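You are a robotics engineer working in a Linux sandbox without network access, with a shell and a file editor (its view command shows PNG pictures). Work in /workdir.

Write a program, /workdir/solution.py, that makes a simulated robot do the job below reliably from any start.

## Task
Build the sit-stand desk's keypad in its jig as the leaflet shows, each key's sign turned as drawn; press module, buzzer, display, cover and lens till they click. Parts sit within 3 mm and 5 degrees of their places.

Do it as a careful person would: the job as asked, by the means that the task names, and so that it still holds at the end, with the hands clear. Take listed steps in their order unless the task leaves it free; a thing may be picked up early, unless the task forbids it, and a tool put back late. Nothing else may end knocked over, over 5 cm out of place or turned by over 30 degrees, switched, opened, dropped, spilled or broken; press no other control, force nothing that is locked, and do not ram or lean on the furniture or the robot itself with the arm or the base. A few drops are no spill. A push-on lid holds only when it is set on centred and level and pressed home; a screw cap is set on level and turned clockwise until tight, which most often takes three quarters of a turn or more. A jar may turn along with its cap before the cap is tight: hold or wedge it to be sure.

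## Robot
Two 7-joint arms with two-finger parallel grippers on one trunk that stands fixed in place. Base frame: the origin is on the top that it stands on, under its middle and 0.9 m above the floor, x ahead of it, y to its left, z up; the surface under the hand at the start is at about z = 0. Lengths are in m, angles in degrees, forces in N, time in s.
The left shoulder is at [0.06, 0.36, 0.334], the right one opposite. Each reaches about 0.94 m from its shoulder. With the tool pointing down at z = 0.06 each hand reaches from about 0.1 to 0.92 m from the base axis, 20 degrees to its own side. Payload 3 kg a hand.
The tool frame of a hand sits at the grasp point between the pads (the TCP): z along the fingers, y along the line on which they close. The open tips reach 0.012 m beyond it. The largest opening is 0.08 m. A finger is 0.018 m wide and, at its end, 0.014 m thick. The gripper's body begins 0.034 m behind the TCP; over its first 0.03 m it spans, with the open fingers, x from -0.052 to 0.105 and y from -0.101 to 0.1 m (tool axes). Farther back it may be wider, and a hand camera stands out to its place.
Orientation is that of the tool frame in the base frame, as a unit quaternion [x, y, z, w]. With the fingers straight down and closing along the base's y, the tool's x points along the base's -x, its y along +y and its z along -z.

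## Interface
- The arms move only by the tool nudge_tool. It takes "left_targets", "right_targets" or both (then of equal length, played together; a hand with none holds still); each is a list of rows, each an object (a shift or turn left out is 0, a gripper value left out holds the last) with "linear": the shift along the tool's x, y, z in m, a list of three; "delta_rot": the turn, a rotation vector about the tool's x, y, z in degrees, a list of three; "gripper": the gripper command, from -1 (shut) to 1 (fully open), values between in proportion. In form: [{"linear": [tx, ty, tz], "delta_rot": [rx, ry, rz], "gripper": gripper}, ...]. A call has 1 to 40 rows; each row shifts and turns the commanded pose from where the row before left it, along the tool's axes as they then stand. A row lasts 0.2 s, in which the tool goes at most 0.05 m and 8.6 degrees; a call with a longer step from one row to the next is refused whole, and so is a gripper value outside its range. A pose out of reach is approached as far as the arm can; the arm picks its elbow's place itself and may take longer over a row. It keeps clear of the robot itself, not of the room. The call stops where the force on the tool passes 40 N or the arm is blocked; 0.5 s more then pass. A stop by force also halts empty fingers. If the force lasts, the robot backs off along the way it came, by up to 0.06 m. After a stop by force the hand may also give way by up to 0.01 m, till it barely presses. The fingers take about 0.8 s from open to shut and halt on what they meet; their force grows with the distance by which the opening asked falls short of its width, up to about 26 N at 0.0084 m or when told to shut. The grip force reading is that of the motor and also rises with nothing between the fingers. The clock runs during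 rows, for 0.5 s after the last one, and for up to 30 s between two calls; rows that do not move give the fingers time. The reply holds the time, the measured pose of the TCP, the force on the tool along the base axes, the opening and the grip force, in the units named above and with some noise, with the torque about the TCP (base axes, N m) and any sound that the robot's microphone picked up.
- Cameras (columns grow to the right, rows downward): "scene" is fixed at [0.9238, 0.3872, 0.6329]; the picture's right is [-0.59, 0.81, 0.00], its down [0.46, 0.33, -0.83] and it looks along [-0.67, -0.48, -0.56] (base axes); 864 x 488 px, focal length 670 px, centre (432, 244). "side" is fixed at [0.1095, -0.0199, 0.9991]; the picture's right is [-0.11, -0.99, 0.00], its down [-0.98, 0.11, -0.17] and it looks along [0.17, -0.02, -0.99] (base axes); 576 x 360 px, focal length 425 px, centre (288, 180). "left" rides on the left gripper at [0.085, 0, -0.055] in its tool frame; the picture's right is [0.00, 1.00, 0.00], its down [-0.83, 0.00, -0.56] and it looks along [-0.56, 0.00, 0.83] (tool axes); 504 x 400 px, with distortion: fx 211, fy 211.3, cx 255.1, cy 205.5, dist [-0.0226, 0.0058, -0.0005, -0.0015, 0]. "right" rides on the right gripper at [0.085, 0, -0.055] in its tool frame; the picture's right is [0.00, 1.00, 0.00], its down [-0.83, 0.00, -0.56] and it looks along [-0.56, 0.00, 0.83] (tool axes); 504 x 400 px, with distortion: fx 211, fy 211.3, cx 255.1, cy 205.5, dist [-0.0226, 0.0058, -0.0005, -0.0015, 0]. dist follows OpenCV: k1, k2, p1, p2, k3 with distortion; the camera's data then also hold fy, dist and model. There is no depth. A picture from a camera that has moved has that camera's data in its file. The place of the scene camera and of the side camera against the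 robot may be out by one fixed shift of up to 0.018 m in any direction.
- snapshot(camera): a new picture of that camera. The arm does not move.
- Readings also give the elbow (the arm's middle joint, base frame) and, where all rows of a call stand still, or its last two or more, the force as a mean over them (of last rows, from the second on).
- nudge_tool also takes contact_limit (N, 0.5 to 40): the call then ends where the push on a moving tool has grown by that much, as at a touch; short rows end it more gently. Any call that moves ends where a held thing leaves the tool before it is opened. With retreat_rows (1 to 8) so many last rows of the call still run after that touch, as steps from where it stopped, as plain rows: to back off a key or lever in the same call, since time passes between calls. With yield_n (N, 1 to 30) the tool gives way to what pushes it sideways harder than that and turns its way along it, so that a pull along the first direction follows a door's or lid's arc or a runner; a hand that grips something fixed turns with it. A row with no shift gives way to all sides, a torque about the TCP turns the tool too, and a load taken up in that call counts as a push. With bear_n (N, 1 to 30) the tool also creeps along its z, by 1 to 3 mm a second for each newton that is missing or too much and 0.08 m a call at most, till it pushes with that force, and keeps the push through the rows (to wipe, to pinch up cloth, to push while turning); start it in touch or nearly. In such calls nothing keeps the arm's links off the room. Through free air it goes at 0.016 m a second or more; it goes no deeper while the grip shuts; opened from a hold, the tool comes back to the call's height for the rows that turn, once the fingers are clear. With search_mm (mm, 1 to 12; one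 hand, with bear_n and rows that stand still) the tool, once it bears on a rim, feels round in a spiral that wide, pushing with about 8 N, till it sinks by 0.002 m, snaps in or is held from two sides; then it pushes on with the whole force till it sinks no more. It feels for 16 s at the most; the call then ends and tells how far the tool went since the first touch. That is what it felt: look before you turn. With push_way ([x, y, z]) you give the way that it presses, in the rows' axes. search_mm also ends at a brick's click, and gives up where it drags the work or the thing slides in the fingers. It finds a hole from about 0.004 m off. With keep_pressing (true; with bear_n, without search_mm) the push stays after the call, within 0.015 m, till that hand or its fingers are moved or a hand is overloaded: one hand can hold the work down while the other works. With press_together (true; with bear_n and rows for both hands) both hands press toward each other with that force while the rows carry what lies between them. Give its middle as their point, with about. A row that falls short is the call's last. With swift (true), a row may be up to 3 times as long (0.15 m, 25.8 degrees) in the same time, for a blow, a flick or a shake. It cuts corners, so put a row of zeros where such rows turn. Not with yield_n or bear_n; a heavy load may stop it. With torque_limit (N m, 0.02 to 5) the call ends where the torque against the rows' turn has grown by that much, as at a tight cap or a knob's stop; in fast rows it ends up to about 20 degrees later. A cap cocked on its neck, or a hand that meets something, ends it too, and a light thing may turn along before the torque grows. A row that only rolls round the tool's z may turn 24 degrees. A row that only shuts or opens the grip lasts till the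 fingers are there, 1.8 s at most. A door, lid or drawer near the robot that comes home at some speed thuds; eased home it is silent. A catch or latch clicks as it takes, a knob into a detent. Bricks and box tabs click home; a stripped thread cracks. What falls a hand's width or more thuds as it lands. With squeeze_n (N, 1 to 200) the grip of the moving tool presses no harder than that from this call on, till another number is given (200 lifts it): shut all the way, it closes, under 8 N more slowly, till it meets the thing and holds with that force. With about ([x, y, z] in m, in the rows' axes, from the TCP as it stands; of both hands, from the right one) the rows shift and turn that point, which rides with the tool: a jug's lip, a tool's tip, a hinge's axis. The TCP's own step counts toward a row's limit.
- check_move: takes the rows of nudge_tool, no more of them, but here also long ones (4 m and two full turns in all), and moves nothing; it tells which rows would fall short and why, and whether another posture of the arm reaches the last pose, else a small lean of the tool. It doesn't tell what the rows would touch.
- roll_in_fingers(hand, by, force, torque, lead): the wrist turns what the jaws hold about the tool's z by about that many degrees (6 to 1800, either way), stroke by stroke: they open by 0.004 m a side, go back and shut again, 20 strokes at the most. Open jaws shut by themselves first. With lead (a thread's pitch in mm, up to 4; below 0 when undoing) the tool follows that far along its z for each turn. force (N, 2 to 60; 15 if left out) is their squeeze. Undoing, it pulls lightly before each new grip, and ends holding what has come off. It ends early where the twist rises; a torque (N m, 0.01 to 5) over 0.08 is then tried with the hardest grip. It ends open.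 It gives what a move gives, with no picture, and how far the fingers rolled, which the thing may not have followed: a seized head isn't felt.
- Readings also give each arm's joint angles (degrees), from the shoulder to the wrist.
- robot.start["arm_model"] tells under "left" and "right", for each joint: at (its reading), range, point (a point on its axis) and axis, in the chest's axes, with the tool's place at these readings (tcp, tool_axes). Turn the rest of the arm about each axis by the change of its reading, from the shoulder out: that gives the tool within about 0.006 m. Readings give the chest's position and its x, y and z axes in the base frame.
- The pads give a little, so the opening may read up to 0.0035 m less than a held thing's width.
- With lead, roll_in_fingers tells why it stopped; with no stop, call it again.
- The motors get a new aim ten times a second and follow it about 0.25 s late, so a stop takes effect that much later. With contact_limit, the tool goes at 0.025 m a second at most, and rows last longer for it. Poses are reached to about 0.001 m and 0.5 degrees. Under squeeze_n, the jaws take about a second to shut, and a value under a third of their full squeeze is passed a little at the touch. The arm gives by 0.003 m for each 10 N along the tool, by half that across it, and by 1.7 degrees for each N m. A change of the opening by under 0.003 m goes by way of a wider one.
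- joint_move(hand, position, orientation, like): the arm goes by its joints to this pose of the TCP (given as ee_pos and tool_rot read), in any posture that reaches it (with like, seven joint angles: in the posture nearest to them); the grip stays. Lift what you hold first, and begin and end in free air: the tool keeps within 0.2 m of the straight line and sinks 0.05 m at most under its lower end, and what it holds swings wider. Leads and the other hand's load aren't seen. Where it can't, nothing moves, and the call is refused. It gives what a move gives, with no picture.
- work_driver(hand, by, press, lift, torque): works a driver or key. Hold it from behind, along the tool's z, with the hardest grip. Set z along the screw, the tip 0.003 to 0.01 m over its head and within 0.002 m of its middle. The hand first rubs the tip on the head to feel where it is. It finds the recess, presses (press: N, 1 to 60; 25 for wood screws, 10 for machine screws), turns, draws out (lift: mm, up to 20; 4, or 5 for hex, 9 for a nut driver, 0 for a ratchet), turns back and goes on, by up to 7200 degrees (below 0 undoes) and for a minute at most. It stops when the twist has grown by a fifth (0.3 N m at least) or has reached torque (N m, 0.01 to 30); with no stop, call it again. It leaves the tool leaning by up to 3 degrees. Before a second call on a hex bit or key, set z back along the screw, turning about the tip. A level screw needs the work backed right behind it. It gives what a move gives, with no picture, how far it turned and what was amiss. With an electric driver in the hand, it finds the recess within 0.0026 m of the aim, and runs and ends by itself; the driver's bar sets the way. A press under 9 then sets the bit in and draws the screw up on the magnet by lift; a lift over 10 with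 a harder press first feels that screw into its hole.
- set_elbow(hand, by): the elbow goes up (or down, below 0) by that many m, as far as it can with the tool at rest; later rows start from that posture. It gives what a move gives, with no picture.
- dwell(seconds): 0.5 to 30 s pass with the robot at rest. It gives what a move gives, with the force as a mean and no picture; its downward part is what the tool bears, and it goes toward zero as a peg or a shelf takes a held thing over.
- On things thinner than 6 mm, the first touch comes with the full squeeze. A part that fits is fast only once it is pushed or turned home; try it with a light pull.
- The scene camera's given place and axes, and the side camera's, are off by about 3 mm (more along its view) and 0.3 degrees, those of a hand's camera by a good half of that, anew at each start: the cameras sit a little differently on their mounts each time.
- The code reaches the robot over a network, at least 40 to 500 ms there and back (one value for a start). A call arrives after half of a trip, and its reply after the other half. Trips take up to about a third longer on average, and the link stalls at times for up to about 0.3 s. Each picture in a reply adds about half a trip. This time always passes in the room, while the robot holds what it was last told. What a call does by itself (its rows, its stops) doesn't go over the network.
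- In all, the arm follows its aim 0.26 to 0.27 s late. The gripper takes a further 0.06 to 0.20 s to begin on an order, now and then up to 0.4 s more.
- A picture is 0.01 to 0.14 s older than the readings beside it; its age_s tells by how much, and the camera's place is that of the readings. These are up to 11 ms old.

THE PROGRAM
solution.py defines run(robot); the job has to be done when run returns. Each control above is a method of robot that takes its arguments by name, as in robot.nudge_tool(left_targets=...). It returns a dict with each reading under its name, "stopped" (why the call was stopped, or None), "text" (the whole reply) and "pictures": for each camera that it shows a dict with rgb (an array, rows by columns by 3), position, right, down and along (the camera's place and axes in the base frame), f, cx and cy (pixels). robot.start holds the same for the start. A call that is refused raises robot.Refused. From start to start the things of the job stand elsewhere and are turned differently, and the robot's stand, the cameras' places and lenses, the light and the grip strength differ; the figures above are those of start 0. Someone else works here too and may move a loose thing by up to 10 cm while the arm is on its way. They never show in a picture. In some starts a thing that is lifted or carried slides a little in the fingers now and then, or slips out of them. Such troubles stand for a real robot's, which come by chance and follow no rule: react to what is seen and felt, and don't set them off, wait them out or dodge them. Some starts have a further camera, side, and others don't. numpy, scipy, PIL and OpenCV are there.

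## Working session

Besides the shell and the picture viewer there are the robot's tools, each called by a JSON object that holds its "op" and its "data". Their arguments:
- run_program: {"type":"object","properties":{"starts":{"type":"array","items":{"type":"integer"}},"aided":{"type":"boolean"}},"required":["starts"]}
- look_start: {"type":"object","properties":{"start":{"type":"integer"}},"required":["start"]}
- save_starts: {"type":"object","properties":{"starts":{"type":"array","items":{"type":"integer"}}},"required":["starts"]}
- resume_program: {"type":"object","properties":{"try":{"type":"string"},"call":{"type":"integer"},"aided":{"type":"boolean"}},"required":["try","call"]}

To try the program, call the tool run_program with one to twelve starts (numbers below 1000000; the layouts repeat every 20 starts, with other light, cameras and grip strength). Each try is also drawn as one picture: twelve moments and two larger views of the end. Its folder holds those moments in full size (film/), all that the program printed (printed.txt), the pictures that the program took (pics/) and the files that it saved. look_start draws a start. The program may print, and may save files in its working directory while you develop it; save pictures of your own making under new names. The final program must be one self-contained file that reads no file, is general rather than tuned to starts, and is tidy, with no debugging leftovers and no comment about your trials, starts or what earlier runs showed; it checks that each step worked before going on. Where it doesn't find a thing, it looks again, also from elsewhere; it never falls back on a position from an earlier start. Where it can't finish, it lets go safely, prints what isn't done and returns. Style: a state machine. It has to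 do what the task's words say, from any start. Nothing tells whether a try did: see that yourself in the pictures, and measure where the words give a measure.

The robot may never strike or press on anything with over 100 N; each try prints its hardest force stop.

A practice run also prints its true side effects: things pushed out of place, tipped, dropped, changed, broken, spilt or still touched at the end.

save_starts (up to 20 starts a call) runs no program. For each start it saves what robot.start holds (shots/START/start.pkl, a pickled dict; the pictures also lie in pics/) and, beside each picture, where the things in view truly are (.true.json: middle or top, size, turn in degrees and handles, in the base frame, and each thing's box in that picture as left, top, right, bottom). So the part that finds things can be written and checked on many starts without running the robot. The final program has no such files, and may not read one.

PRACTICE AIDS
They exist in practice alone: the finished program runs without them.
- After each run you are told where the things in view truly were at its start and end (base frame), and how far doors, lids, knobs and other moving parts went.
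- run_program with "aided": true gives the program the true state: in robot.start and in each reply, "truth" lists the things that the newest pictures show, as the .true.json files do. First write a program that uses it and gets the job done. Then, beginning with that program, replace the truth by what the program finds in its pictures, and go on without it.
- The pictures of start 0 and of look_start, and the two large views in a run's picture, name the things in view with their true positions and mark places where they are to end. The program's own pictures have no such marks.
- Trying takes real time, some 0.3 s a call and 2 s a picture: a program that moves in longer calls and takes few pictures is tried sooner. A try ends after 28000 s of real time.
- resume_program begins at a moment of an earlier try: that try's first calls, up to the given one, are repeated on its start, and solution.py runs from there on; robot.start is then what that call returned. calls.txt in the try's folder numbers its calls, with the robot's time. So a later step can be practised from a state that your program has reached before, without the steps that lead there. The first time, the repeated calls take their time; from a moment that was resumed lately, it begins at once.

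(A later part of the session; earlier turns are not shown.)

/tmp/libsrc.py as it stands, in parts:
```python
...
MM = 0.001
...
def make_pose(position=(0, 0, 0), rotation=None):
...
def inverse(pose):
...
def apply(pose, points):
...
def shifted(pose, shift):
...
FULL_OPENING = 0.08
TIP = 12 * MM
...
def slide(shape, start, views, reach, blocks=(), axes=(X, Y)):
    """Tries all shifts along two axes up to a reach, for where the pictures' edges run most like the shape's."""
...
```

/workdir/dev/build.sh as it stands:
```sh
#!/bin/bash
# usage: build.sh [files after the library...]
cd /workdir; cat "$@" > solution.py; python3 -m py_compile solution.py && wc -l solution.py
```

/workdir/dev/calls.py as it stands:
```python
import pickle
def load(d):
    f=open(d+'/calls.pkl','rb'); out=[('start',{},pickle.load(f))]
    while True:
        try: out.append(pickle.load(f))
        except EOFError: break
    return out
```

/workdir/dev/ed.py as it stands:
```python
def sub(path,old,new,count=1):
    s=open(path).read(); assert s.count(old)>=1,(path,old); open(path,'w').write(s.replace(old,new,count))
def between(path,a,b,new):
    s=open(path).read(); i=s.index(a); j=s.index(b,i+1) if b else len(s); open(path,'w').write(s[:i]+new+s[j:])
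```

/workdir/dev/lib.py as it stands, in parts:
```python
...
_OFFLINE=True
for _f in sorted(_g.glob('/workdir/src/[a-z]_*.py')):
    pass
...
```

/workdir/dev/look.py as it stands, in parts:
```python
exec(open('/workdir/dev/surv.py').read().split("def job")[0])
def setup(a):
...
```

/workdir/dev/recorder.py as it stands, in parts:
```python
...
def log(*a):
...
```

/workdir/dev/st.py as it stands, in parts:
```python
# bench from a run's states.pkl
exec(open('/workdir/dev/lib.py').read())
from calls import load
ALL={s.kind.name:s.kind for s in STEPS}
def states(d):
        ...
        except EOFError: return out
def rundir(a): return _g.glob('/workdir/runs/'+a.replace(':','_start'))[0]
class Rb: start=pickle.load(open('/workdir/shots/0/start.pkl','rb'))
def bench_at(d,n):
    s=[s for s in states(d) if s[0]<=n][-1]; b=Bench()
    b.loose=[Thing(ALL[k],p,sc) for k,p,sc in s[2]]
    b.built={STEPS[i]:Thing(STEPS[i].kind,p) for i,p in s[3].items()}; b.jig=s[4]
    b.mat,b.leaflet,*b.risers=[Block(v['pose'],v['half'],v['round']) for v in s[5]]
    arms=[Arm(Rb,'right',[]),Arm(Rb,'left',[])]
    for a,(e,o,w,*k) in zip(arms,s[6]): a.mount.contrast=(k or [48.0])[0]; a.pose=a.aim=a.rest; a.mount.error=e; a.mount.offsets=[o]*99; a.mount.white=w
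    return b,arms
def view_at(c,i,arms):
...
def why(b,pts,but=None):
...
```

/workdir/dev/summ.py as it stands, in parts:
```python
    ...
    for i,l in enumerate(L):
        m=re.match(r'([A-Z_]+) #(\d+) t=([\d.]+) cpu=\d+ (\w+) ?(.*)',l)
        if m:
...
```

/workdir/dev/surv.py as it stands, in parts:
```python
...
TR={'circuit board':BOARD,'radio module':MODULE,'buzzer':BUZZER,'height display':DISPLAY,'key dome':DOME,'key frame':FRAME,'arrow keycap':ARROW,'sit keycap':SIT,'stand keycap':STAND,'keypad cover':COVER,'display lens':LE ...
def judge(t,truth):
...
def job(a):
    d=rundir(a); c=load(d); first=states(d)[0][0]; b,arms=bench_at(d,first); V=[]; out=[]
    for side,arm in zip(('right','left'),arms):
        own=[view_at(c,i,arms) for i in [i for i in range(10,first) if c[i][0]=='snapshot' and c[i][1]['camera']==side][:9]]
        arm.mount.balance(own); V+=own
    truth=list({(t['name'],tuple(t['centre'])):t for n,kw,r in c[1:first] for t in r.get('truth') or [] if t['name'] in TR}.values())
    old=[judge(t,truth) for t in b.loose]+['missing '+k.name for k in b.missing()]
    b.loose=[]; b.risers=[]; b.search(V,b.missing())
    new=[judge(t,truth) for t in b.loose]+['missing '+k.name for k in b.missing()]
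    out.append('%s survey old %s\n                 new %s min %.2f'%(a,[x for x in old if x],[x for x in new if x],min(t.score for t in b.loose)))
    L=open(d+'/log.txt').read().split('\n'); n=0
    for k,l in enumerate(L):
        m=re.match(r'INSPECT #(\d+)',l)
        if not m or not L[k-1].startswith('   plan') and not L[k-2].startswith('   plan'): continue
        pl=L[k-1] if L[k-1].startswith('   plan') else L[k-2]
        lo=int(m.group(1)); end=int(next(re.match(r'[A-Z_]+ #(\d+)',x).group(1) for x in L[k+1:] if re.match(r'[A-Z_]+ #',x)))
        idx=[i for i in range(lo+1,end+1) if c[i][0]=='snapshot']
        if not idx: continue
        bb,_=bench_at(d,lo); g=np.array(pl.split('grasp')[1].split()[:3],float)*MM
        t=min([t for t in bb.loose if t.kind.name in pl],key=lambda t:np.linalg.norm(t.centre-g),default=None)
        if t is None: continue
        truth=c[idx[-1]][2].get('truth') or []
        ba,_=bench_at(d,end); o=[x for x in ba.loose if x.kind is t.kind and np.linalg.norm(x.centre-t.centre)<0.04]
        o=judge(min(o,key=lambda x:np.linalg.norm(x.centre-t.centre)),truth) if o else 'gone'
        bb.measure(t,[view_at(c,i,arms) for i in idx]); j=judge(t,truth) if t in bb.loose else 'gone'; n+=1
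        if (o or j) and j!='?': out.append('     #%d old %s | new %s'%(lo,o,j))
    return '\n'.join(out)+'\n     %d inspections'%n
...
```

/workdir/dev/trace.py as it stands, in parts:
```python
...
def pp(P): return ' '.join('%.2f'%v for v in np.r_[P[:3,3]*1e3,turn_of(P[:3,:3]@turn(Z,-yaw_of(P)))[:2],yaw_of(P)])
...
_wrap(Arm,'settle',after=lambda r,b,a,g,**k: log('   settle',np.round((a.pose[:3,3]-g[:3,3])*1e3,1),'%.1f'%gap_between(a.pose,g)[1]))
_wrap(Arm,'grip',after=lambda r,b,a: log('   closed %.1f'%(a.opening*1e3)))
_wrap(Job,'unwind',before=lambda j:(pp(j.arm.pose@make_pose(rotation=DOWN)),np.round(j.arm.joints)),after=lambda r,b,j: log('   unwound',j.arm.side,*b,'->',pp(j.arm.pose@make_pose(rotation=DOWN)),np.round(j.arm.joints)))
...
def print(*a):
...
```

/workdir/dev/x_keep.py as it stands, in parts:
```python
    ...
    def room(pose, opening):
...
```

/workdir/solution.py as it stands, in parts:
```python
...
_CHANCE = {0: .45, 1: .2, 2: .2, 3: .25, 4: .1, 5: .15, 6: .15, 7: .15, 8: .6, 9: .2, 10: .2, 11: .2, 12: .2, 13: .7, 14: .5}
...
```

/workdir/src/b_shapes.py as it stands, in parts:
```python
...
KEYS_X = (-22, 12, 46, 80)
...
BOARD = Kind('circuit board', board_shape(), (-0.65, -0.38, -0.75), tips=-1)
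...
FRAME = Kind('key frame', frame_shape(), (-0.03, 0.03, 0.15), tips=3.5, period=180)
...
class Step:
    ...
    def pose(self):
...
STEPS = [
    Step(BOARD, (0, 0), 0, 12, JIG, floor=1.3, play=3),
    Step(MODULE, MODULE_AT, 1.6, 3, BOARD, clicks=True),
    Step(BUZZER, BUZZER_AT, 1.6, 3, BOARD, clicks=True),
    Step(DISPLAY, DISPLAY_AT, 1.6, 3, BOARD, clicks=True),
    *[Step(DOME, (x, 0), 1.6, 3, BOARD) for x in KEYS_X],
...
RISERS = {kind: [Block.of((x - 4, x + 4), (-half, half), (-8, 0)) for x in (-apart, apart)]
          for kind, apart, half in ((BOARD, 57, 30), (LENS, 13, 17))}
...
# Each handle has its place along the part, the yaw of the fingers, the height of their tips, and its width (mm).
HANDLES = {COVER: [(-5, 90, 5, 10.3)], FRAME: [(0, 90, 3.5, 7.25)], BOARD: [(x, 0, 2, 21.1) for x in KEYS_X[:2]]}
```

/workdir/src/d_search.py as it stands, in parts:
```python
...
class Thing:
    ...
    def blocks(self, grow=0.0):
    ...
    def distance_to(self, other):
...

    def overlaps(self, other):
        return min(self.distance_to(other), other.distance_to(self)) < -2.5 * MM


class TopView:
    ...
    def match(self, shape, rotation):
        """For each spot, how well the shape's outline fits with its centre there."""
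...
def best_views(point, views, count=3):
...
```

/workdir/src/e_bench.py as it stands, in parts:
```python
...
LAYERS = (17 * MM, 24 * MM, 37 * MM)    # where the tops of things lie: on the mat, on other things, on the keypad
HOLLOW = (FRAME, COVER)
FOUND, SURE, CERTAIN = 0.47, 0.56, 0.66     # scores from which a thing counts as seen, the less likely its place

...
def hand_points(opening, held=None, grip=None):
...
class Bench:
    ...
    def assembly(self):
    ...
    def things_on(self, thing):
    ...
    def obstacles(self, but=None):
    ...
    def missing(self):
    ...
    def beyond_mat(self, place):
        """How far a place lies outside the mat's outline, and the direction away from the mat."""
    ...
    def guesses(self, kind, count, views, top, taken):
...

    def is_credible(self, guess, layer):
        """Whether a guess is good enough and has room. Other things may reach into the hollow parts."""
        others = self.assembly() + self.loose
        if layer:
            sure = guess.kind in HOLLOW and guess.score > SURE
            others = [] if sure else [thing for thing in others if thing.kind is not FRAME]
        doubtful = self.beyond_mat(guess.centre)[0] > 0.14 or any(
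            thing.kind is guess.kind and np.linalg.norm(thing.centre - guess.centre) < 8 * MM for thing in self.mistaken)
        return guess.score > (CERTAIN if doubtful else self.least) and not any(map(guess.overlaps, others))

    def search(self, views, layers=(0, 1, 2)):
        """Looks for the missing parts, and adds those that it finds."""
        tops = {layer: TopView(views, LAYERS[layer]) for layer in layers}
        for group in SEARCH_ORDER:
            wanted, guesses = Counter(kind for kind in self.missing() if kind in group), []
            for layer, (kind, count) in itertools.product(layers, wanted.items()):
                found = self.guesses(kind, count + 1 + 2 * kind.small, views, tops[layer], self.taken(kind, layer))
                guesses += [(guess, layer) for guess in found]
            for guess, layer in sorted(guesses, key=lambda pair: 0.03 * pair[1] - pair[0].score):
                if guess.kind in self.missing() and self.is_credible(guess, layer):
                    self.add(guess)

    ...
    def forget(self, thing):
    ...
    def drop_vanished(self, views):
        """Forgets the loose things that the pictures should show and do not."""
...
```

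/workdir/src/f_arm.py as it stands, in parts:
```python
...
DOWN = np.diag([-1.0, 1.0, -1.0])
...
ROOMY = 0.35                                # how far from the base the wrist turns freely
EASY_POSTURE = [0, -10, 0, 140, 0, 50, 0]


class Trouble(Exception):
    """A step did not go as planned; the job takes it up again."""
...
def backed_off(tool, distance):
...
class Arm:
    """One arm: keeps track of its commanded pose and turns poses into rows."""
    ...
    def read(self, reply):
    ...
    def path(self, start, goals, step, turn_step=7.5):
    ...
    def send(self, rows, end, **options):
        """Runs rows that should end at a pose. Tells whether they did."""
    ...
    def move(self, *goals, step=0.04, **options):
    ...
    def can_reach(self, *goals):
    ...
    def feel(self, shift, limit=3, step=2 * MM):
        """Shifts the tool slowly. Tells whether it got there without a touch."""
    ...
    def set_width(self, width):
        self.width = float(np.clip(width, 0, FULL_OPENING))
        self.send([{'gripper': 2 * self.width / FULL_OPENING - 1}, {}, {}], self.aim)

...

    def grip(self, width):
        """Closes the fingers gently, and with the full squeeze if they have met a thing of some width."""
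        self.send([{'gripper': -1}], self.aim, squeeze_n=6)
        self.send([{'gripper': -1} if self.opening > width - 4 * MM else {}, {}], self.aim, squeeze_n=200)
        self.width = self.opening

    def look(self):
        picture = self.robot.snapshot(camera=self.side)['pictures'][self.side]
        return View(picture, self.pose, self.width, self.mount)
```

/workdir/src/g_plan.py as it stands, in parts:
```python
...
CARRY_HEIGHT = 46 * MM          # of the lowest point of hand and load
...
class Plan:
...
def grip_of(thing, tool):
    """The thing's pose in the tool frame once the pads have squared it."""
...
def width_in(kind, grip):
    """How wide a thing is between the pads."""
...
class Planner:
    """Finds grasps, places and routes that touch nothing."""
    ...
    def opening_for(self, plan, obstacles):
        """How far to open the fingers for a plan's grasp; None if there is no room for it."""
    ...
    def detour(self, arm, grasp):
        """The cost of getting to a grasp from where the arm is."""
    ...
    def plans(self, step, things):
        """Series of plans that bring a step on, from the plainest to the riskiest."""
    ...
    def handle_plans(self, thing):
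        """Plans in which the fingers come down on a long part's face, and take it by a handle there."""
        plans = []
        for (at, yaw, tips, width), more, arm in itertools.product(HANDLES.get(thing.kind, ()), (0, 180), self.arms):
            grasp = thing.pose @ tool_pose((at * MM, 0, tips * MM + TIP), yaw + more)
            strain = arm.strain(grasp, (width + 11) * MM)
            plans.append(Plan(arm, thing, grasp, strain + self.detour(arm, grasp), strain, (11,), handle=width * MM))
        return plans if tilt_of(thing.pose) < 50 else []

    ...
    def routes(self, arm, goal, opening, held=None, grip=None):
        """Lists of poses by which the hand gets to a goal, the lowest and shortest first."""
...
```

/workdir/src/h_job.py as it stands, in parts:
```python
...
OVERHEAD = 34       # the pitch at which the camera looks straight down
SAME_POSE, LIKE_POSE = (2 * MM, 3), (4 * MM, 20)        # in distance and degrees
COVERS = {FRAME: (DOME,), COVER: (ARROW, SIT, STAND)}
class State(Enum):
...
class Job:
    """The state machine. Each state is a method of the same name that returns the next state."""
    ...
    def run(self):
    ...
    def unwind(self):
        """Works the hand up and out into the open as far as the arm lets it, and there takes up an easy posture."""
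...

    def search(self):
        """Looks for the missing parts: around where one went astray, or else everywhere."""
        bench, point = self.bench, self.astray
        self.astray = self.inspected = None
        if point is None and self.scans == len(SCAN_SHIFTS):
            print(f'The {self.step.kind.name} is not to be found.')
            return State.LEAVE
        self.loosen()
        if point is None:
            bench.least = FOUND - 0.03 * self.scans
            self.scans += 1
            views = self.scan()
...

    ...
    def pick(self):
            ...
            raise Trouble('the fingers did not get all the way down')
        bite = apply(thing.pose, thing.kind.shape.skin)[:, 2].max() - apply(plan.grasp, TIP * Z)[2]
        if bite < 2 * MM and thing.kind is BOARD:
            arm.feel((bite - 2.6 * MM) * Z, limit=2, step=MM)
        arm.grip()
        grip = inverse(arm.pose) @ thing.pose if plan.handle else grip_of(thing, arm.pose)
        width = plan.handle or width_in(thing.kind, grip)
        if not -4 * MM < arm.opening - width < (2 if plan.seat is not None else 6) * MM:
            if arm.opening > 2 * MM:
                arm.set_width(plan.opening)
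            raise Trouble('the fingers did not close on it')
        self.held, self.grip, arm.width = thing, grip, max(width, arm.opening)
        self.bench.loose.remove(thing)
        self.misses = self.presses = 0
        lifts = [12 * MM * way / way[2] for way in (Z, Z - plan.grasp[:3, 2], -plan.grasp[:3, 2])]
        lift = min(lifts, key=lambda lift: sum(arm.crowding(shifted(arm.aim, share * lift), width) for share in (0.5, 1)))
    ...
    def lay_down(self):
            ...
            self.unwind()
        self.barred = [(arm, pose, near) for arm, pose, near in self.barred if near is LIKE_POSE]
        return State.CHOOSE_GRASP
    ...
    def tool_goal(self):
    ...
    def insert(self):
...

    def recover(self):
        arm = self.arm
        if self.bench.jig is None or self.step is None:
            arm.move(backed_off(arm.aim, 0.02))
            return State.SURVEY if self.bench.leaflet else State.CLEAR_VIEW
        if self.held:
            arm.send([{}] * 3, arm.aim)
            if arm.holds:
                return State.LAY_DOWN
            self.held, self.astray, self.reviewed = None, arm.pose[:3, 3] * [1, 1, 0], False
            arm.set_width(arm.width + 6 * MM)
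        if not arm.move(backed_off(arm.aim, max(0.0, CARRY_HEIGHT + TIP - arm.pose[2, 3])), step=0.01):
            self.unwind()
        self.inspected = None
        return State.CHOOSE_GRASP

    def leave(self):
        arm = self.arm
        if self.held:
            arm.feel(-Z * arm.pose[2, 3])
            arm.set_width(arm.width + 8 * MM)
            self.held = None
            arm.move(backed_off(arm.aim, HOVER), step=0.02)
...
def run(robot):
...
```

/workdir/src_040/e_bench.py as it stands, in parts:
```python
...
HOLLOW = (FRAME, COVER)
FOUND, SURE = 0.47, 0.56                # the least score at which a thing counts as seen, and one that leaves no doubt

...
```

```bash
cd /workdir; cat > /tmp/e3.py <<'EOF'
import sys; sys.path.insert(0,'/workdir/dev')
from ed import *
B,D,E,F,G,H=['/workdir/src/'+n for n in ('b_shapes.py','d_search.py','e_bench.py','f_arm.py','g_plan.py','h_job.py')]
between(F,'    def grip(self, width):','    def look(self)','''    def grip(self, least):
        """Closes the fingers gently, and then with the full squeeze, unless they have closed beyond a width."""
        self.send([{'gripper': -1}], self.aim, squeeze_n=GENTLE)
        if self.opening > least:
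            self.send([{'gripper': -1}, {}], self.aim, squeeze_n=FULL_SQUEEZE)
        self.width = self.opening

''')
sub(F,"self.send([{'gripper': 2 * self.width / FULL_OPENING - 1}, {}, {}], self.aim)","self.send([{'gripper': 2 * self.width / FULL_OPENING - 1}, {}, {}], self.aim, squeeze_n=FULL_SQUEEZE)")
sub(F,"EASY_POSTURE = [0, -10, 0, 140, 0, 50, 0]\n","EASY_POSTURE = [0, -10, 0, 140, 0, 50, 0]\nGENTLE, FULL_SQUEEZE = 6, 200               # limits of the fingers' force\n")
between(H,"        bite = apply(thing.pose","        self.held, self.grip, arm.width","""        bite = apply(thing.pose, thing.kind.shape.skin)[:, 2].max() - apply(plan.grasp, TIP * Z)[2]
        if thing.kind is BOARD and (plan.handle or bite < 2 * MM):
            arm.feel(plan.grasp[:3, 2] * (4 * MM if plan.handle else 2.6 * MM - bite), limit=2, step=MM)
        width = plan.handle or width_in(thing.kind, grip_of(thing, arm.pose))
        arm.grip(width - 4 * MM)
        if not -4 * MM < arm.opening - width < (2 if plan.seat is not None else 6) * MM:
            if arm.opening > 2 * MM:
                arm.set_width(plan.opening)
            else:
                self.bench.forget(thing)
                self.astray = thing.centre
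            raise Trouble('the fingers did not close on it')
        grip = inverse(plan.grasp) @ thing.pose if plan.handle else grip_of(thing, arm.pose)
""")
between(H,"    def recover(self):","    def leave(self):","""    def recover(self):
        arm = self.arm
        knocked = re.search('limit at|blocked', arm.stopped)
        if self.bench.jig is None or self.step is None:
            arm.move(backed_off(arm.aim, 0.02))
            return State.SURVEY if self.bench.leaflet else State.CLEAR_VIEW
        if self.held:
            arm.send([{}] * 3, arm.aim)
            if arm.holds:
                if knocked:
                    self.unwind()
                return State.LAY_DOWN
            self.held, self.astray, self.reviewed = None, arm.pose[:3, 3] * [1, 1, 0], False
            arm.set_width(arm.width + 6 * MM)
        elif knocked and self.plan:
            self.barred += [(other, self.plan.grasp, WIDE_BERTH) for other in [arm]]
        if not arm.move(backed_off(arm.aim, max(0.0, CARRY_HEIGHT + TIP - arm.pose[2, 3])), step=0.01) or knocked:
            self.unwind()
        self.inspected = None
        return State.CHOOSE_GRASP

""")
sub(H,"self.barred += [(other, self.plan.grasp, WIDE_BERTH) for other in [arm]]","self.barred.append((arm, self.plan.grasp, ROUGH_POSE))")
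sub(H,"SAME_POSE, LIKE_POSE = (2 * MM, 3), (4 * MM, 20)        # in distance and degrees","SAME_POSE, LIKE_POSE, ROUGH_POSE = (2 * MM, 3), (4 * MM, 20), (20 * MM, 45)      # in distance and degrees")
sub(H,"if near is LIKE_POSE]","if near is not SAME_POSE]")
sub('/workdir/dev/trace.py',"after=lambda r,b,a: log('   closed","after=lambda r,b,a,w: log('   closed")
EOF
python3 /tmp/e3.py; grep -ho "stopped in row [0-9]* ([a-z]* hand): [a-z ]*" runs/0[34]*/log.txt | sed -E 's/.*hand\): //' | sort | uniq -c; cat dev/q2.py; python3 - <<'EOF'
exec(open('/workdir/dev/st.py').read())
c=load(rundir('040:103'))
print({r.get('stopped') for n,k,r in c[1:] if r.get('stopped')}.__repr__()[:1500])
EOF
```

```text
      5 it sank and bears again
      4 the arm was blocked 
     25 the force on the tool passed its limit at 
     36 the held thing left the tool
# plans offline: python3 dev/q2.py 020:37,172,module[,index]
exec(open('/workdir/dev/st.py').read())
def desc(p):
    g=grip_of(p.thing,p.grasp); a=p.arm
    c=apply(inverse(p.grasp)@p.thing.pose,p.thing.kind.body.pose[:3,3])*1e3
    yaw,lean,_=a.wrist(p.grasp); pitch=lean@turn(Z,yaw)@Y
    return '%s %s%s %s c%.1f r%.1f e%.1f cr%.1f yaw%.0f p%.0f o%.0f at%s bite%.1f lay%s'%(a.side[0],p.thing.kind.name[:8],np.round(p.thing.centre[:2]*1e3),'direct' if p.seat is not None else 'bar' if p.bar else 'shift',p.cost,p.risk,a.effort(p.grasp),a.crowding(p.grasp,p.opening),yaw,pitch,p.opening*1e3,np.round(c,1),bite_in(p.thing.kind,g)*1e3,np.round(best_pitch(g)))
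if __name__=='__main__':
  for arg in sys.argv[1:]:
    a,n,name,*idx=arg.split(','); b,arms=bench_at(rundir(a),int(n)); pl=Planner(b,arms)
    things=[t for t in b.loose if name in t.kind.name]
    if idx: things=[things[int(i)] for i in idx]
    step=next(s for s in STEPS if s.kind is things[0].kind and s not in b.built)
    print(arg,[np.round(t.centre*1e3) for t in things]); t=time.time(); k=0
    for i,P in enumerate(pl.plans(step,things)):
        L=list(itertools.islice(P,2))
        for p in L: print('   ',i,'%.0fs'%(time.time()-t),desc(p))
        if L and L[0].seat is None:
            p=L[0]; t1=time.time(); b.loose.remove(p.thing); g=grip_of(p.thing,p.grasp); T=next(pl.layings(p.arm,p.thing,g,width_in(p.thing.kind,g)),None); b.loose.append(p.thing)
            print('        laying',T is not None and pp(T@make_pose(rotation=DOWN)),'%.1fs'%(time.time()-t1))
        k+=bool(L)
        if k>=2 or L and i==0: break
    print('    total %.0fs'%(time.time()-t))
{"stopped in row 3 (right hand): the force on the tool changed by as much as was asked; the commanded pose now lies on the row's line, as far along as the tool got", "stopped in row 5 (right hand): the force on the tool changed by as much as was asked; the commanded pose now lies on the row's line, as far along as the tool got", "stopped in row 4 (right hand): the force on the tool changed by as much as was asked; the commanded pose now lies on the row's line, as far along as the tool got", "stopped in row 2 (left hand): the force on the tool changed by as much as was asked; the commanded pose now lies on the row's line, as far along as the tool got", "stopped in row 2 (right hand): the force on the tool changed by as much as was asked; the commanded pose now lies on the row's line, as far along as the tool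 got", "stopped in row 9 (left hand): the force on the tool changed by as much as was asked; the commanded pose now lies on the row's line, as far along as the tool got", "stopped in row 3 (left hand): the force on the tool changed by as much as was asked; the commanded pose now lies on the row's line, as far along as the tool got", 'stopped in row 5 (right hand): the force on the tool passed its limit at 46 N (the readings are from after the stop); the commanded pose is now the measured one', "stopped in row 4 (left hand): the force on the tool changed by as much as was asked; the commanded pose now lies on the row's line, as far along as the tool got", 'stopped in row 4 (
```

```bash
cd /workdir; sed -i "s/'bar' if p.bar/'bar' if p.handle/" dev/q2.py
python3 - <<'EOF'
import sys; sys.path.insert(0,'/workdir/dev')
from ed import *
sub('/workdir/dev/st.py',"    arms=[Arm(Rb","    if b.risers:\n        s0=states(d)[0]; b.stands={ALL[k]:p for k,p,sc in s0[2] if ALL[k] in RISERS}\n    arms=[Arm(Rb")
sub('/workdir/dev/surv.py',"b.search(V,b.missing())","b.search(V,layers=[0])")
EOF
cat > dev/srch.py <<'EOF'
# searches replayed against the truth: python3 dev/srch.py OUT run[:start] ...
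exec(open('/workdir/dev/surv.py').read().split("def job")[0])
def job(d):
    out=[]
    try: c=load(d); L=open(d+'/log.txt').read().split('\n')
    except Exception as e: return d+' '+str(e)
    heads=[(k,m.group(1),int(m.group(2))) for k,l in enumerate(L) for m in [re.match(r'([A-Z_]+) #(\d+)',l)] if m]; seen=0
    for (k,name,lo),(k2,_,end),(_,before,_) in zip(heads[1:],heads[2:],heads):
        if name!='SEARCH' or before!='CHOOSE_GRASP': continue
        idx=[i for i in range(lo+1,end+1) if c[i][0]=='snapshot']; seen+=len(idx)>4
        if not idx or len(idx)>4 and seen>1: continue
        b,arms=bench_at(d,lo); V=[view_at(c,i,arms) for i in idx]; b.drop_vanished(V); known=list(b.loose); miss=b.missing()
        truth=list({(t['name'],tuple(t['centre'])):t for i in idx for t in c[i][2].get('truth') or [] if t['name'] in TR}.values())
        t0=time.time(); b.search(V); ba,_=bench_at(d,end)
        def J(t): return (judge(t,truth) or 'ok %s %.2f'%(t.kind.name,t.score))
        new=[J(t) for t in b.loose if t not in known]; old=[J(t) for t in ba.loose if not any(np.allclose(t.pose,o.pose) for o in known)]
        out.append('%s #%d v%d %.0fs miss %d\n      old %s\n      new %s'%(d[-12:],lo,len(V),time.time()-t0,len(miss),old,new) if old!=new or any('ok' not in x for x in new) or len(new)<len(miss) else '.')
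    return '\n'.join(o for o in out if o!='.')+' [%d same]'%out.count('.') if out else ''
if __name__=='__main__':
    D=[d for a in sys.argv[2:] for d in sorted(_g.glob('/workdir/runs/'+(a.replace(':','_start') if ':' in a else a+'_*')))]
    with mp.Pool(2) as p, open(sys.argv[1],'w',buffering=1) as f:
        for r in p.imap(job,D): r and print(r,file=f)
        print('done',file=f)
EOF
time python3 dev/q2.py 040:100,177,circuit 040:102,155,circuit 040:105,160,circuit 040:103,160,circuit 040:103,203,circuit 040:99,569,frame 2>&1 | cut -c1-170
time python3 dev/srch.py /tmp/s40.txt 040; cat /tmp/s40.txt
```

```text
040:100,177,circuit [array([374.,  46.,  21.])]
    total 4s
040:102,155,circuit [array([231., 119.,  22.])]
    1 1s r key dome[149.  58.] shift c1.3 r0.0 e0.0 cr0.0 yaw180 p-0 o30 at[-0. -0. 10.] bite5.6 lay[0. 0.]
    1 1s r key dome[149.  58.] shift c1.4 r0.5 e0.5 cr0.0 yaw0 p0 o30 at[ 0.  0. 10.] bite5.6 lay[0. 0.]
        laying 325.00 20.00 22.60 0.00 0.00 90.00 0.0s
    2 22s r key dome[149.  58.] shift c1.1 r0.0 e0.0 cr0.0 yaw161 p-0 o24 at[ 5.5 -0.  10.3] bite4.5 lay[0. 0.]
    2 22s l key dome[149.  58.] shift c1.1 r0.3 e0.3 cr0.0 yaw-19 p9 o24 at[-6.1  0.  10.4] bite4.5 lay[8. 1.]
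        laying 322.25 24.77 22.92 0.00 0.00 120.00 0.0s
    total 22s
040:105,160,circuit [array([316., 101.,  20.])]
    1 1s l circuit [316. 101.] bar c1.0 r0.1 e0.1 cr0.0 yaw-90 p3 o32 at[-22.    0.   13.2] bite-0.4 lay[0. 0.]
    1 1s r circuit [316. 101.] bar c1.0 r0.1 e0.1 cr0.0 yaw90 p-3 o32 at[22.   0.  13.2] bite-0.4 lay[0. 0.]
        laying 429.82 206.65 31.11 0.00 0.00 -89.88 0.0s
    5 2s l circuit [316. 101.] bar c1.0 r0.1 e0.1 cr0.0 yaw-90 p3 o32 at[-22.    0.   13.2] bite-0.4 lay[0. 0.]
    5 2s r circuit [316. 101.] bar c1.0 r0.1 e0.1 cr0.0 yaw90 p-3 o32 at[22.   0.  13.2] bite-0.4 lay[0. 0.]
        laying 429.82 206.65 31.11 0.00 0.00 -89.88 0.0s
    total 2s
040:103,160,circuit [array([291.,  83.,  24.])]
    total 35s
040:103,203,circuit [array([256.,  80.,  25.])]
    total 34s
040:99,569,frame [array([287.,  43.,  25.])]
    1 0s l key fram[287.  43.] bar c0.9 r0.2 e0.2 cr0.0 yaw-3 p27 o18 at[-0.   0.  10.3] bite7.0 lay[0. 0.]
    1 0s r key fram[287.  43.] bar c1.1 r0.3 e0.3 cr0.0 yaw-3 p27 o18 at[-0.   0.  10.3] bite7.0 lay[0. 0.]
        laying 355.00 60.00 24.50 0.00 0.00 180.00 0.0s
    3 2s r cover[430. -85.] bar c0.8 r0.1 e0.1 cr0.0 yaw-0 p0 o21 at[-0.  -5.  10.2] bite8.7 lay[0. 0.]
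    3 2s r cover[430. -85.] shift c1.0 r0.0 e0.0 cr0.0 yaw90 p-0 o72 at[-0. -0.  6.] bite9.0 lay[0. 0.]
        laying 400.00 -40.00 26.00 0.00 0.00 0.00 0.0s
    total 2s
040_start100 #236 v2 10s miss 2
      old ['BAD key dome [313.  66.  25.] e15.1 tilt 76/0 dy0 s0.49']
      new ['BAD key dome [313.  66.  25.] e15.1 tilt 75/0 dy0 s0.48']
040_start100 #244 v18 22s miss 1
      old []
      new [] [2 same]
040_start101 #688 v2 7s miss 1
      old ['ok cover 0.69']
      new ['ok cover 0.72'] [2 same]
 [1 same]
040_start103 #256 v2 7s miss 1
      old []
      new []
040_start103 #264 v18 31s miss 2
      old ['ok circuit board 0.85', 'ok arrow key 0.64']
      new ['BAD circuit board [ 197. -172.    9.] e3.0 tilt 0/0 dy0 s0.88', 'ok arrow key 0.69']
040_start103 #608 v1 1s miss 1
      old ['ok key dome 0.78']
      new ['ok key dome 0.77']
040_start103 #992 v2 9s miss 1
      old ['ok cover 0.70']
      new ['ok cover 0.75'] [3 same]
040_start104 #306 v2 2s miss 1
      old ['ok buzzer 0.74']
      new ['ok buzzer 0.75']
040_start104 #402 v2 5s miss 1
      old ['ok display 0.62']
      new ['ok display 0.69']
040_start104 #589 v2 2s miss 1
      old ['ok key dome 0.72']
      new ['ok key dome 0.73']
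040_start104 #863 v2 11s miss 1
      old ['ok cover 0.63']
      new ['ok cover 0.64'] [2 same]
040_start105 #191 v2 11s miss 1
      old []
      new ['ok circuit board 0.72']
040_start105 #199 v18 24s miss 1
      old []
      new ['ok circuit board 0.73']
040_start105 #431 v2 10s miss 1
      old ['BAD circuit board [309.  44.  26.] e57.8 tilt 33/38 dy179 s0.41']
      new ['ok circuit board 0.66']
040_start105 #853 v2 10s miss 1
      old []
      new ['ok circuit board 0.69'] [1 same]
040_start106 #151 v2 8s miss 1
      old ['ok circuit board 0.87']
      new ['ok circuit board 0.88']
040_start106 #221 v2 6s miss 1
      old ['ok radio module 0.86']
      new ['ok radio module 0.85']
040_start106 #391 v2 5s miss 1
      old ['ok display 0.88']
      new ['ok display 0.87']
040_start106 #534 v2 2s miss 1
      old ['ok key dome 0.63']
      new ['BAD key dome [251. -60.  21.] e2.4 tilt 180/0 dy0 s0.82']
040_start106 #932 v2 9s miss 1
      old ['ok cover 0.79']
      new ['ok cover 0.82'] [3 same]
040_start107 #151 v2 9s miss 1
      old ['BAD circuit board [358.  76.  21.] e58.4 tilt 2/0 dy180 s0.70']
      new ['ok circuit board 0.91']
040_start107 #389 v2 4s miss 1
      old []
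      new []
040_start107 #398 v18 13s miss 1
      old []
      new ['BAD radio module [238. 134.  22.] e3.0 tilt 25/10 dy3 s0.62'] [1 same]
040_start108 #223 v1 1s miss 1
      old ['BAD buzzer [235.  40.  32.] e142.4 tilt 90/0 dy0 s0.49']
      new ['BAD buzzer [235.  40.  32.] e142.3 tilt 90/0 dy0 s0.49']
040_start108 #311 v2 5s miss 1
      old ['ok display 0.84']
      new ['ok display 0.85']
040_start108 #786 v1 4s miss 1
      old []
      new []
040_start108 #799 v18 14s miss 1
      old ['ok stand key 0.72']
      new ['ok stand key 0.71']
040_start108 #951 v2 12s miss 1
      old ['ok cover 0.68']
      new ['ok cover 0.72'] [4 same]
/040_start97 #220 v2 3s miss 1
      old ['BAD buzzer [192.   8.  15.] e37.1 tilt 110/0 dy0 s0.52']
      new ['BAD buzzer [223.  24.  22.] e1.4 tilt 16/0 dy0 s0.61']
/040_start97 #262 v2 2s miss 1
      old ['ok key dome 0.50']
      new ['ok key dome 0.49']
/040_start97 #280 v2 3s miss 1
      old ['BAD buzzer [190. 139.  26.] e119.5 tilt 103/0 dy0 s0.55']
      new ['BAD buzzer [189. 140.  26.] e119.7 tilt 103/0 dy0 s0.54']
/040_start97 #306 v2 3s miss 1
      old ['BAD buzzer [205. 145.  25.] e121.4 tilt 112/0 dy0 s0.54']
      new ['BAD buzzer [198. 170.  25.] e147.6 tilt 90/0 dy0 s0.67']
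/040_start97 #486 v1 2s miss 1
      old []
      new []
/040_start97 #491 v18 11s miss 1
      old ['BAD buzzer [309. 513.   6.] e496.1 tilt 90/0 dy0 s0.48']
      new ['ok buzzer 0.67'] [0 same]
/040_start98 #136 v2 3s miss 1
      old ['ok key frame 0.97']
      new ['ok key frame 0.96']
/040_start98 #703 v2 6s miss 1
      old []
      new []
/040_start98 #712 v18 14s miss 1
      old []
      new []
/040_start98 #1022 v2 7s miss 1
      old ['BAD arrow key [353.  81.  22.] e3.2 tilt 90/101 dy0 s0.47']
      new ['BAD arrow key [353.  81.  22.] e3.2 tilt 90/101 dy0 s0.48']
/040_start98 #1213 v2 8s miss 1
      old ['ok cover 0.63']
      new ['ok cover 0.74'] [5 same]
/040_start99 #152 v2 9s miss 1
      old ['ok circuit board 0.82']
      new ['ok circuit board 0.87']
/040_start99 #303 v2 5s miss 1
      old ['BAD display [299.  94.  14.] e9.9 tilt 0/33 dy1 s0.51']
      new ['BAD display [339.  79.  17.] e50.8 tilt 167/33 dy1 s0.59']
/040_start99 #321 v2 5s miss 1
      old ['ok display 0.53']
      new ['BAD display [338.  77.  28.] e50.8 tilt 161/33 dy4 s0.72'] [1 same]
done
real	1m38.777s
user	1m38.813s
sys	0m0.090s

real	3m59.785s
user	6m46.871s
sys	0m9.719s
```

```bash
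cd /workdir; cat > /tmp/e4.py <<'EOF'
import sys; sys.path.insert(0,'/workdir/dev')
from ed import *
B,D,E,F,G,H=['/workdir/src/'+n for n in ('b_shapes.py','d_search.py','e_bench.py','f_arm.py','g_plan.py','h_job.py')]
between(E,'''    def is_credible(''','''    def search(self''','''    def is_credible(self, guess, layer, views):
        """Whether a guess is good enough and has room. Other things may reach into the hollow parts."""
        others = self.assembly() + self.loose
        if layer and guess.kind not in HOLLOW and any(other.shows_through(guess, views) for other in others):
            return False
        if layer:
            sure = guess.kind in HOLLOW and guess.score > SURE
            others = [] if sure else [thing for thing in others if thing.kind is not FRAME]
        refuted = any(thing.kind is guess.kind and np.linalg.norm(thing.centre - guess.centre) < 8 * MM
                      for thing in self.mistaken)
        least = self.least if self.beyond_mat(guess.centre)[0] < 0.14 else SURE
        return guess.score > least and not refuted and not any(map(guess.overlaps, others))

''')
sub(E,'''            for guess, layer in sorted(guesses, key=lambda pair: 0.03 * pair[1] - pair[0].score):
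                if guess.kind in self.missing() and self.is_credible(guess, layer):''','''            guesses.sort(key=lambda pair: (pair[1] if pair[0].score > SURE else len(LAYERS), -pair[0].score))
            for guess, layer in guesses:
                if guess.kind in self.missing() and self.is_credible(guess, layer, best_views(guess.centre, views)):''')
sub(E,'''FOUND, SURE, CERTAIN = 0.47, 0.56, 0.66     # scores from which a thing counts as seen, the less likely its place''',
'''FOUND, SURE = 0.47, 0.56                # the least score at which a thing counts as seen, and one that leaves no doubt''')
sub(D,'''    def overlaps(self, other):''','''    def shows_through(self, other, views):
        """Whether this thing's edges still show in pictures where the other thing should hide them."""
        if self.distance_to(other) > 0.02:
            return False
        whole, rest = (slide(self.kind.shape, self.pose, views, 1.5 * MM, blocks) for blocks in ([], other.blocks(-MM)))
        hidden = whole.count - rest.count
        return hidden > 8 and whole.score * whole.count - rest.score * rest.count > hidden * max(0.7 * rest.score, 0.2)

    def overlaps(self, other):''')
sub(B,"BOARD: [(x, 0, 2, 21.1) for x in KEYS_X[:2]]}","\n           BOARD: [(KEYS_X[0], 0, 2, 21.1)] + [(x, yaw, 2, 21.1) for x in KEYS_X[1:3] for yaw in (0, -48, 48)]}")
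sub(B,"FRAME: [(0, 90, 3.5, 7.25)], \n","FRAME: [(0, 90, 3.5, 7.25)],\n")
sub(G,'''            plans.append(Plan(arm, thing, grasp, strain + self.detour(arm, grasp), strain, (11,), handle=width * MM))
''','''            cost = strain + self.detour(arm, grasp) + abs(at) / 30 + (yaw % 90 != 0)
            plans.append(Plan(arm, thing, grasp, cost, strain, (11, 7), handle=width * MM))
''')
EOF
python3 /tmp/e4.py; cat > dev/q5.py <<'EOF'
exec(open('/workdir/dev/st.py').read())
for arg in sys.argv[1:]:
    a,n,name=arg.split(','); b,arms=bench_at(rundir(a),int(n)); pl=Planner(b,arms)
    t=[t for t in b.loose if name in t.kind.name][0]; print(arg,pp(t.pose),'on it:',[o.kind.name for o in b.things_on(t)],'under:',[o.kind.name for o in b.loose if t in b.things_on(o)])
    for p in pl.handle_plans(t)[::2]:
        o=pl.opening_for(p,b.obstacles(t)); print('  ',p.arm.side,'%.1f'%p.cost,o,np.round(apply(inverse(t.pose),p.grasp[:3,3])[0]*1e3),pp(p.grasp@make_pose(rotation=DOWN)))
        if not o and '-v' in __import__('os').environ.get('V',''): why(b,apply(p.grasp,hand_points(p.handle+.007)),t)
EOF
V=-v python3 dev/q5.py 040:100,177,circuit 040:103,160,circuit | cut -c1-130 | head -90
```

```text
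040:100,177,circuit 373.94 46.18 20.66 -0.03 27.66 -89.83 on it: [] under: ['buzzer', 'stand key']
   right 3.7 0.0281 -22.0 380.38 68.19 33.09 -0.03 27.66 -89.83
   right 2.0 0.0281 -22.0 380.38 68.19 33.09 -0.03 27.66 90.17
   right 3.3 None 12.0 380.47 34.19 33.05 -0.03 27.66 -89.83
    hits 3 [430.  28.  13.] [ 4. 30.  4.] by -1.9 at [402.  28.  14.]
   right 1.5 None 12.0 380.47 34.19 33.05 -0.03 27.66 90.17
    hits 3 [430.  28.  13.] [ 4. 30.  4.] by -1.9 at [402.  28.  14.]
   right 3.1 0.032100000000000004 12.0 380.47 34.19 33.05 -0.03 27.66 -137.83
   right 2.5 0.032100000000000004 12.0 380.47 34.19 33.05 -0.03 27.66 42.17
   right 3.1 0.032100000000000004 12.0 380.47 34.19 33.05 -0.03 27.66 -41.83
   right 2.6 0.032100000000000004 12.0 380.47 34.19 33.05 -0.03 27.66 138.17
   right 4.5 None 46.0 380.57 0.19 33.02 -0.03 27.66 -89.83
    hits mat [ 335.  -50. -991.] [ 141.  312. 1000.] by 0.4 at [400.  -9.   9.]
   right 2.6 None 46.0 380.57 0.19 33.02 -0.03 27.66 90.17
    hits mat [ 335.  -50. -991.] [ 141.  312. 1000.] by 0.4 at [400.  -9.   9.]
   right 4.2 0.032100000000000004 46.0 380.57 0.19 33.02 -0.03 27.66 -137.83
   right 3.5 0.032100000000000004 46.0 380.57 0.19 33.02 -0.03 27.66 42.17
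   right 4.2 0.032100000000000004 46.0 380.57 0.19 33.02 -0.03 27.66 -41.83
   right 3.7 0.032100000000000004 46.0 380.57 0.19 33.02 -0.03 27.66 138.17
040:103,160,circuit 290.53 82.59 23.43 -0.18 9.74 -88.65 on it: [] under: ['key frame', 'display']
   right 3.2 0.0281 -22.0 292.38 104.62 37.25 -0.18 9.74 -88.65
   right 1.8 0.0281 -22.0 292.38 104.62 37.25 -0.18 9.74 91.35
   right 2.8 0.0281 12.0 293.18 70.63 37.22 -0.18 9.74 -88.65
   right 1.4 0.0281 12.0 293.18 70.63 37.22 -0.18 9.74 91.35
   right 2.8 0.032100000000000004 12.0 293.18 70.63 37.22 -0.18 9.74 -136.65
   right 2.3 0.032100000000000004 12.0 293.18 70.63 37.22 -0.18 9.74 43.35
   right 3.2 0.032100000000000004 12.0 293.18 70.63 37.22 -0.18 9.74 -40.65
   right 2.5 0.032100000000000004 12.0 293.18 70.63 37.22 -0.18 9.74 139.35
   right 4.0 0.0281 46.0 293.98 36.64 37.18 -0.18 9.74 -88.65
   right 2.5 0.0281 46.0 293.98 36.64 37.18 -0.18 9.74 91.35
   right 4.0 0.032100000000000004 46.0 293.98 36.64 37.18 -0.18 9.74 -136.65
   right 3.4 0.032100000000000004 46.0 293.98 36.64 37.18 -0.18 9.74 43.35
   right 4.2 0.032100000000000004 46.0 293.98 36.64 37.18 -0.18 9.74 -40.65
   right 3.6 0.032100000000000004 46.0 293.98 36.64 37.18 -0.18 9.74 139.35
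```

```bash
cd /workdir; cat > dev/inject.py <<'EOF'


# ================= development only: lets parts fall on purpose, to practise the recovery
_carry = Job.carry
def _dropping_carry(self):
    arm, step = self.arm, self.step
    if not hasattr(self, 'rng'):
        self.rng = np.random.default_rng(int(abs(arm.robot.start['right_ee_pos'][0] * 1e4 + arm.robot.start['left_ee_pos'][1] * 1e7)))
        self.drops = Counter({i: int(p + self.rng.random()) for i, p in _CHANCE.items()})
    i = STEPS.index(step)
    if self.drops[i] > 0:
        self.drops[i] -= 1
        hover = shifted(self.tool_goal(), Z * (step.entry + 18) * MM)
        route = next((r for r in itertools.islice(self.planner.routes(arm, hover, arm.width, self.held, self.grip), 4) if arm.can_reach(*r)), None)
        poses = arm.path(arm.aim, route, 0.04) if route else []
        if 2 < len(poses) < 38:
            k = int(np.clip(len(poses) * self.rng.uniform(0.5, 1.15), 3, len(poses)))
            rows = arm.rows(arm.aim, poses[:k]); rows[k - 2]['gripper'] = min(1, 2 * (arm.width + 0.008) / FULL_OPENING - 1)
            arm.send(rows, poses[k - 1]); arm.send([{'gripper': -1}, {}], arm.aim)
            log('   INJECT', k, len(poses), [(t['name'], t['centre'], t['yaw'], t['tilt']) for t in REC.truth if t['name'].split()[-1][:3] == step.kind.name.split()[-1][:3] and 'blue' not in t['name'] and np.linalg.norm(np.array(t['centre'][:2]) - arm.pose[:2, 3]) < 0.1])
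            raise Trouble('DROP')
    return _carry(self)
Job.carry = _dropping_carry
_next_step = Job.next_step
def _short_next_step(self):
    state = _next_step(self)
    return State.LEAVE if len(self.bench.built) >= _LAST else state
Job.next_step = _short_next_step
EOF
cat > dev/mki.sh <<'EOF'
#!/bin/bash
# usage: mki.sh "{step: expected drops}" steps
cd /workdir; printf "\n_CHANCE = $1\n_LAST = $2\n" > /tmp/chance.py; dev/build.sh src/[a-z]_*.py /tmp/chance.py dev/inject.py dev/trace.py dev/recorder.py
EOF
dev/mki.sh "{0: 2}" 1; (nice python3 dev/srch.py /tmp/s40.txt 040 039 038 037 > /tmp/s40.err 2>&1 &)
```

```text
2394 solution.py
```

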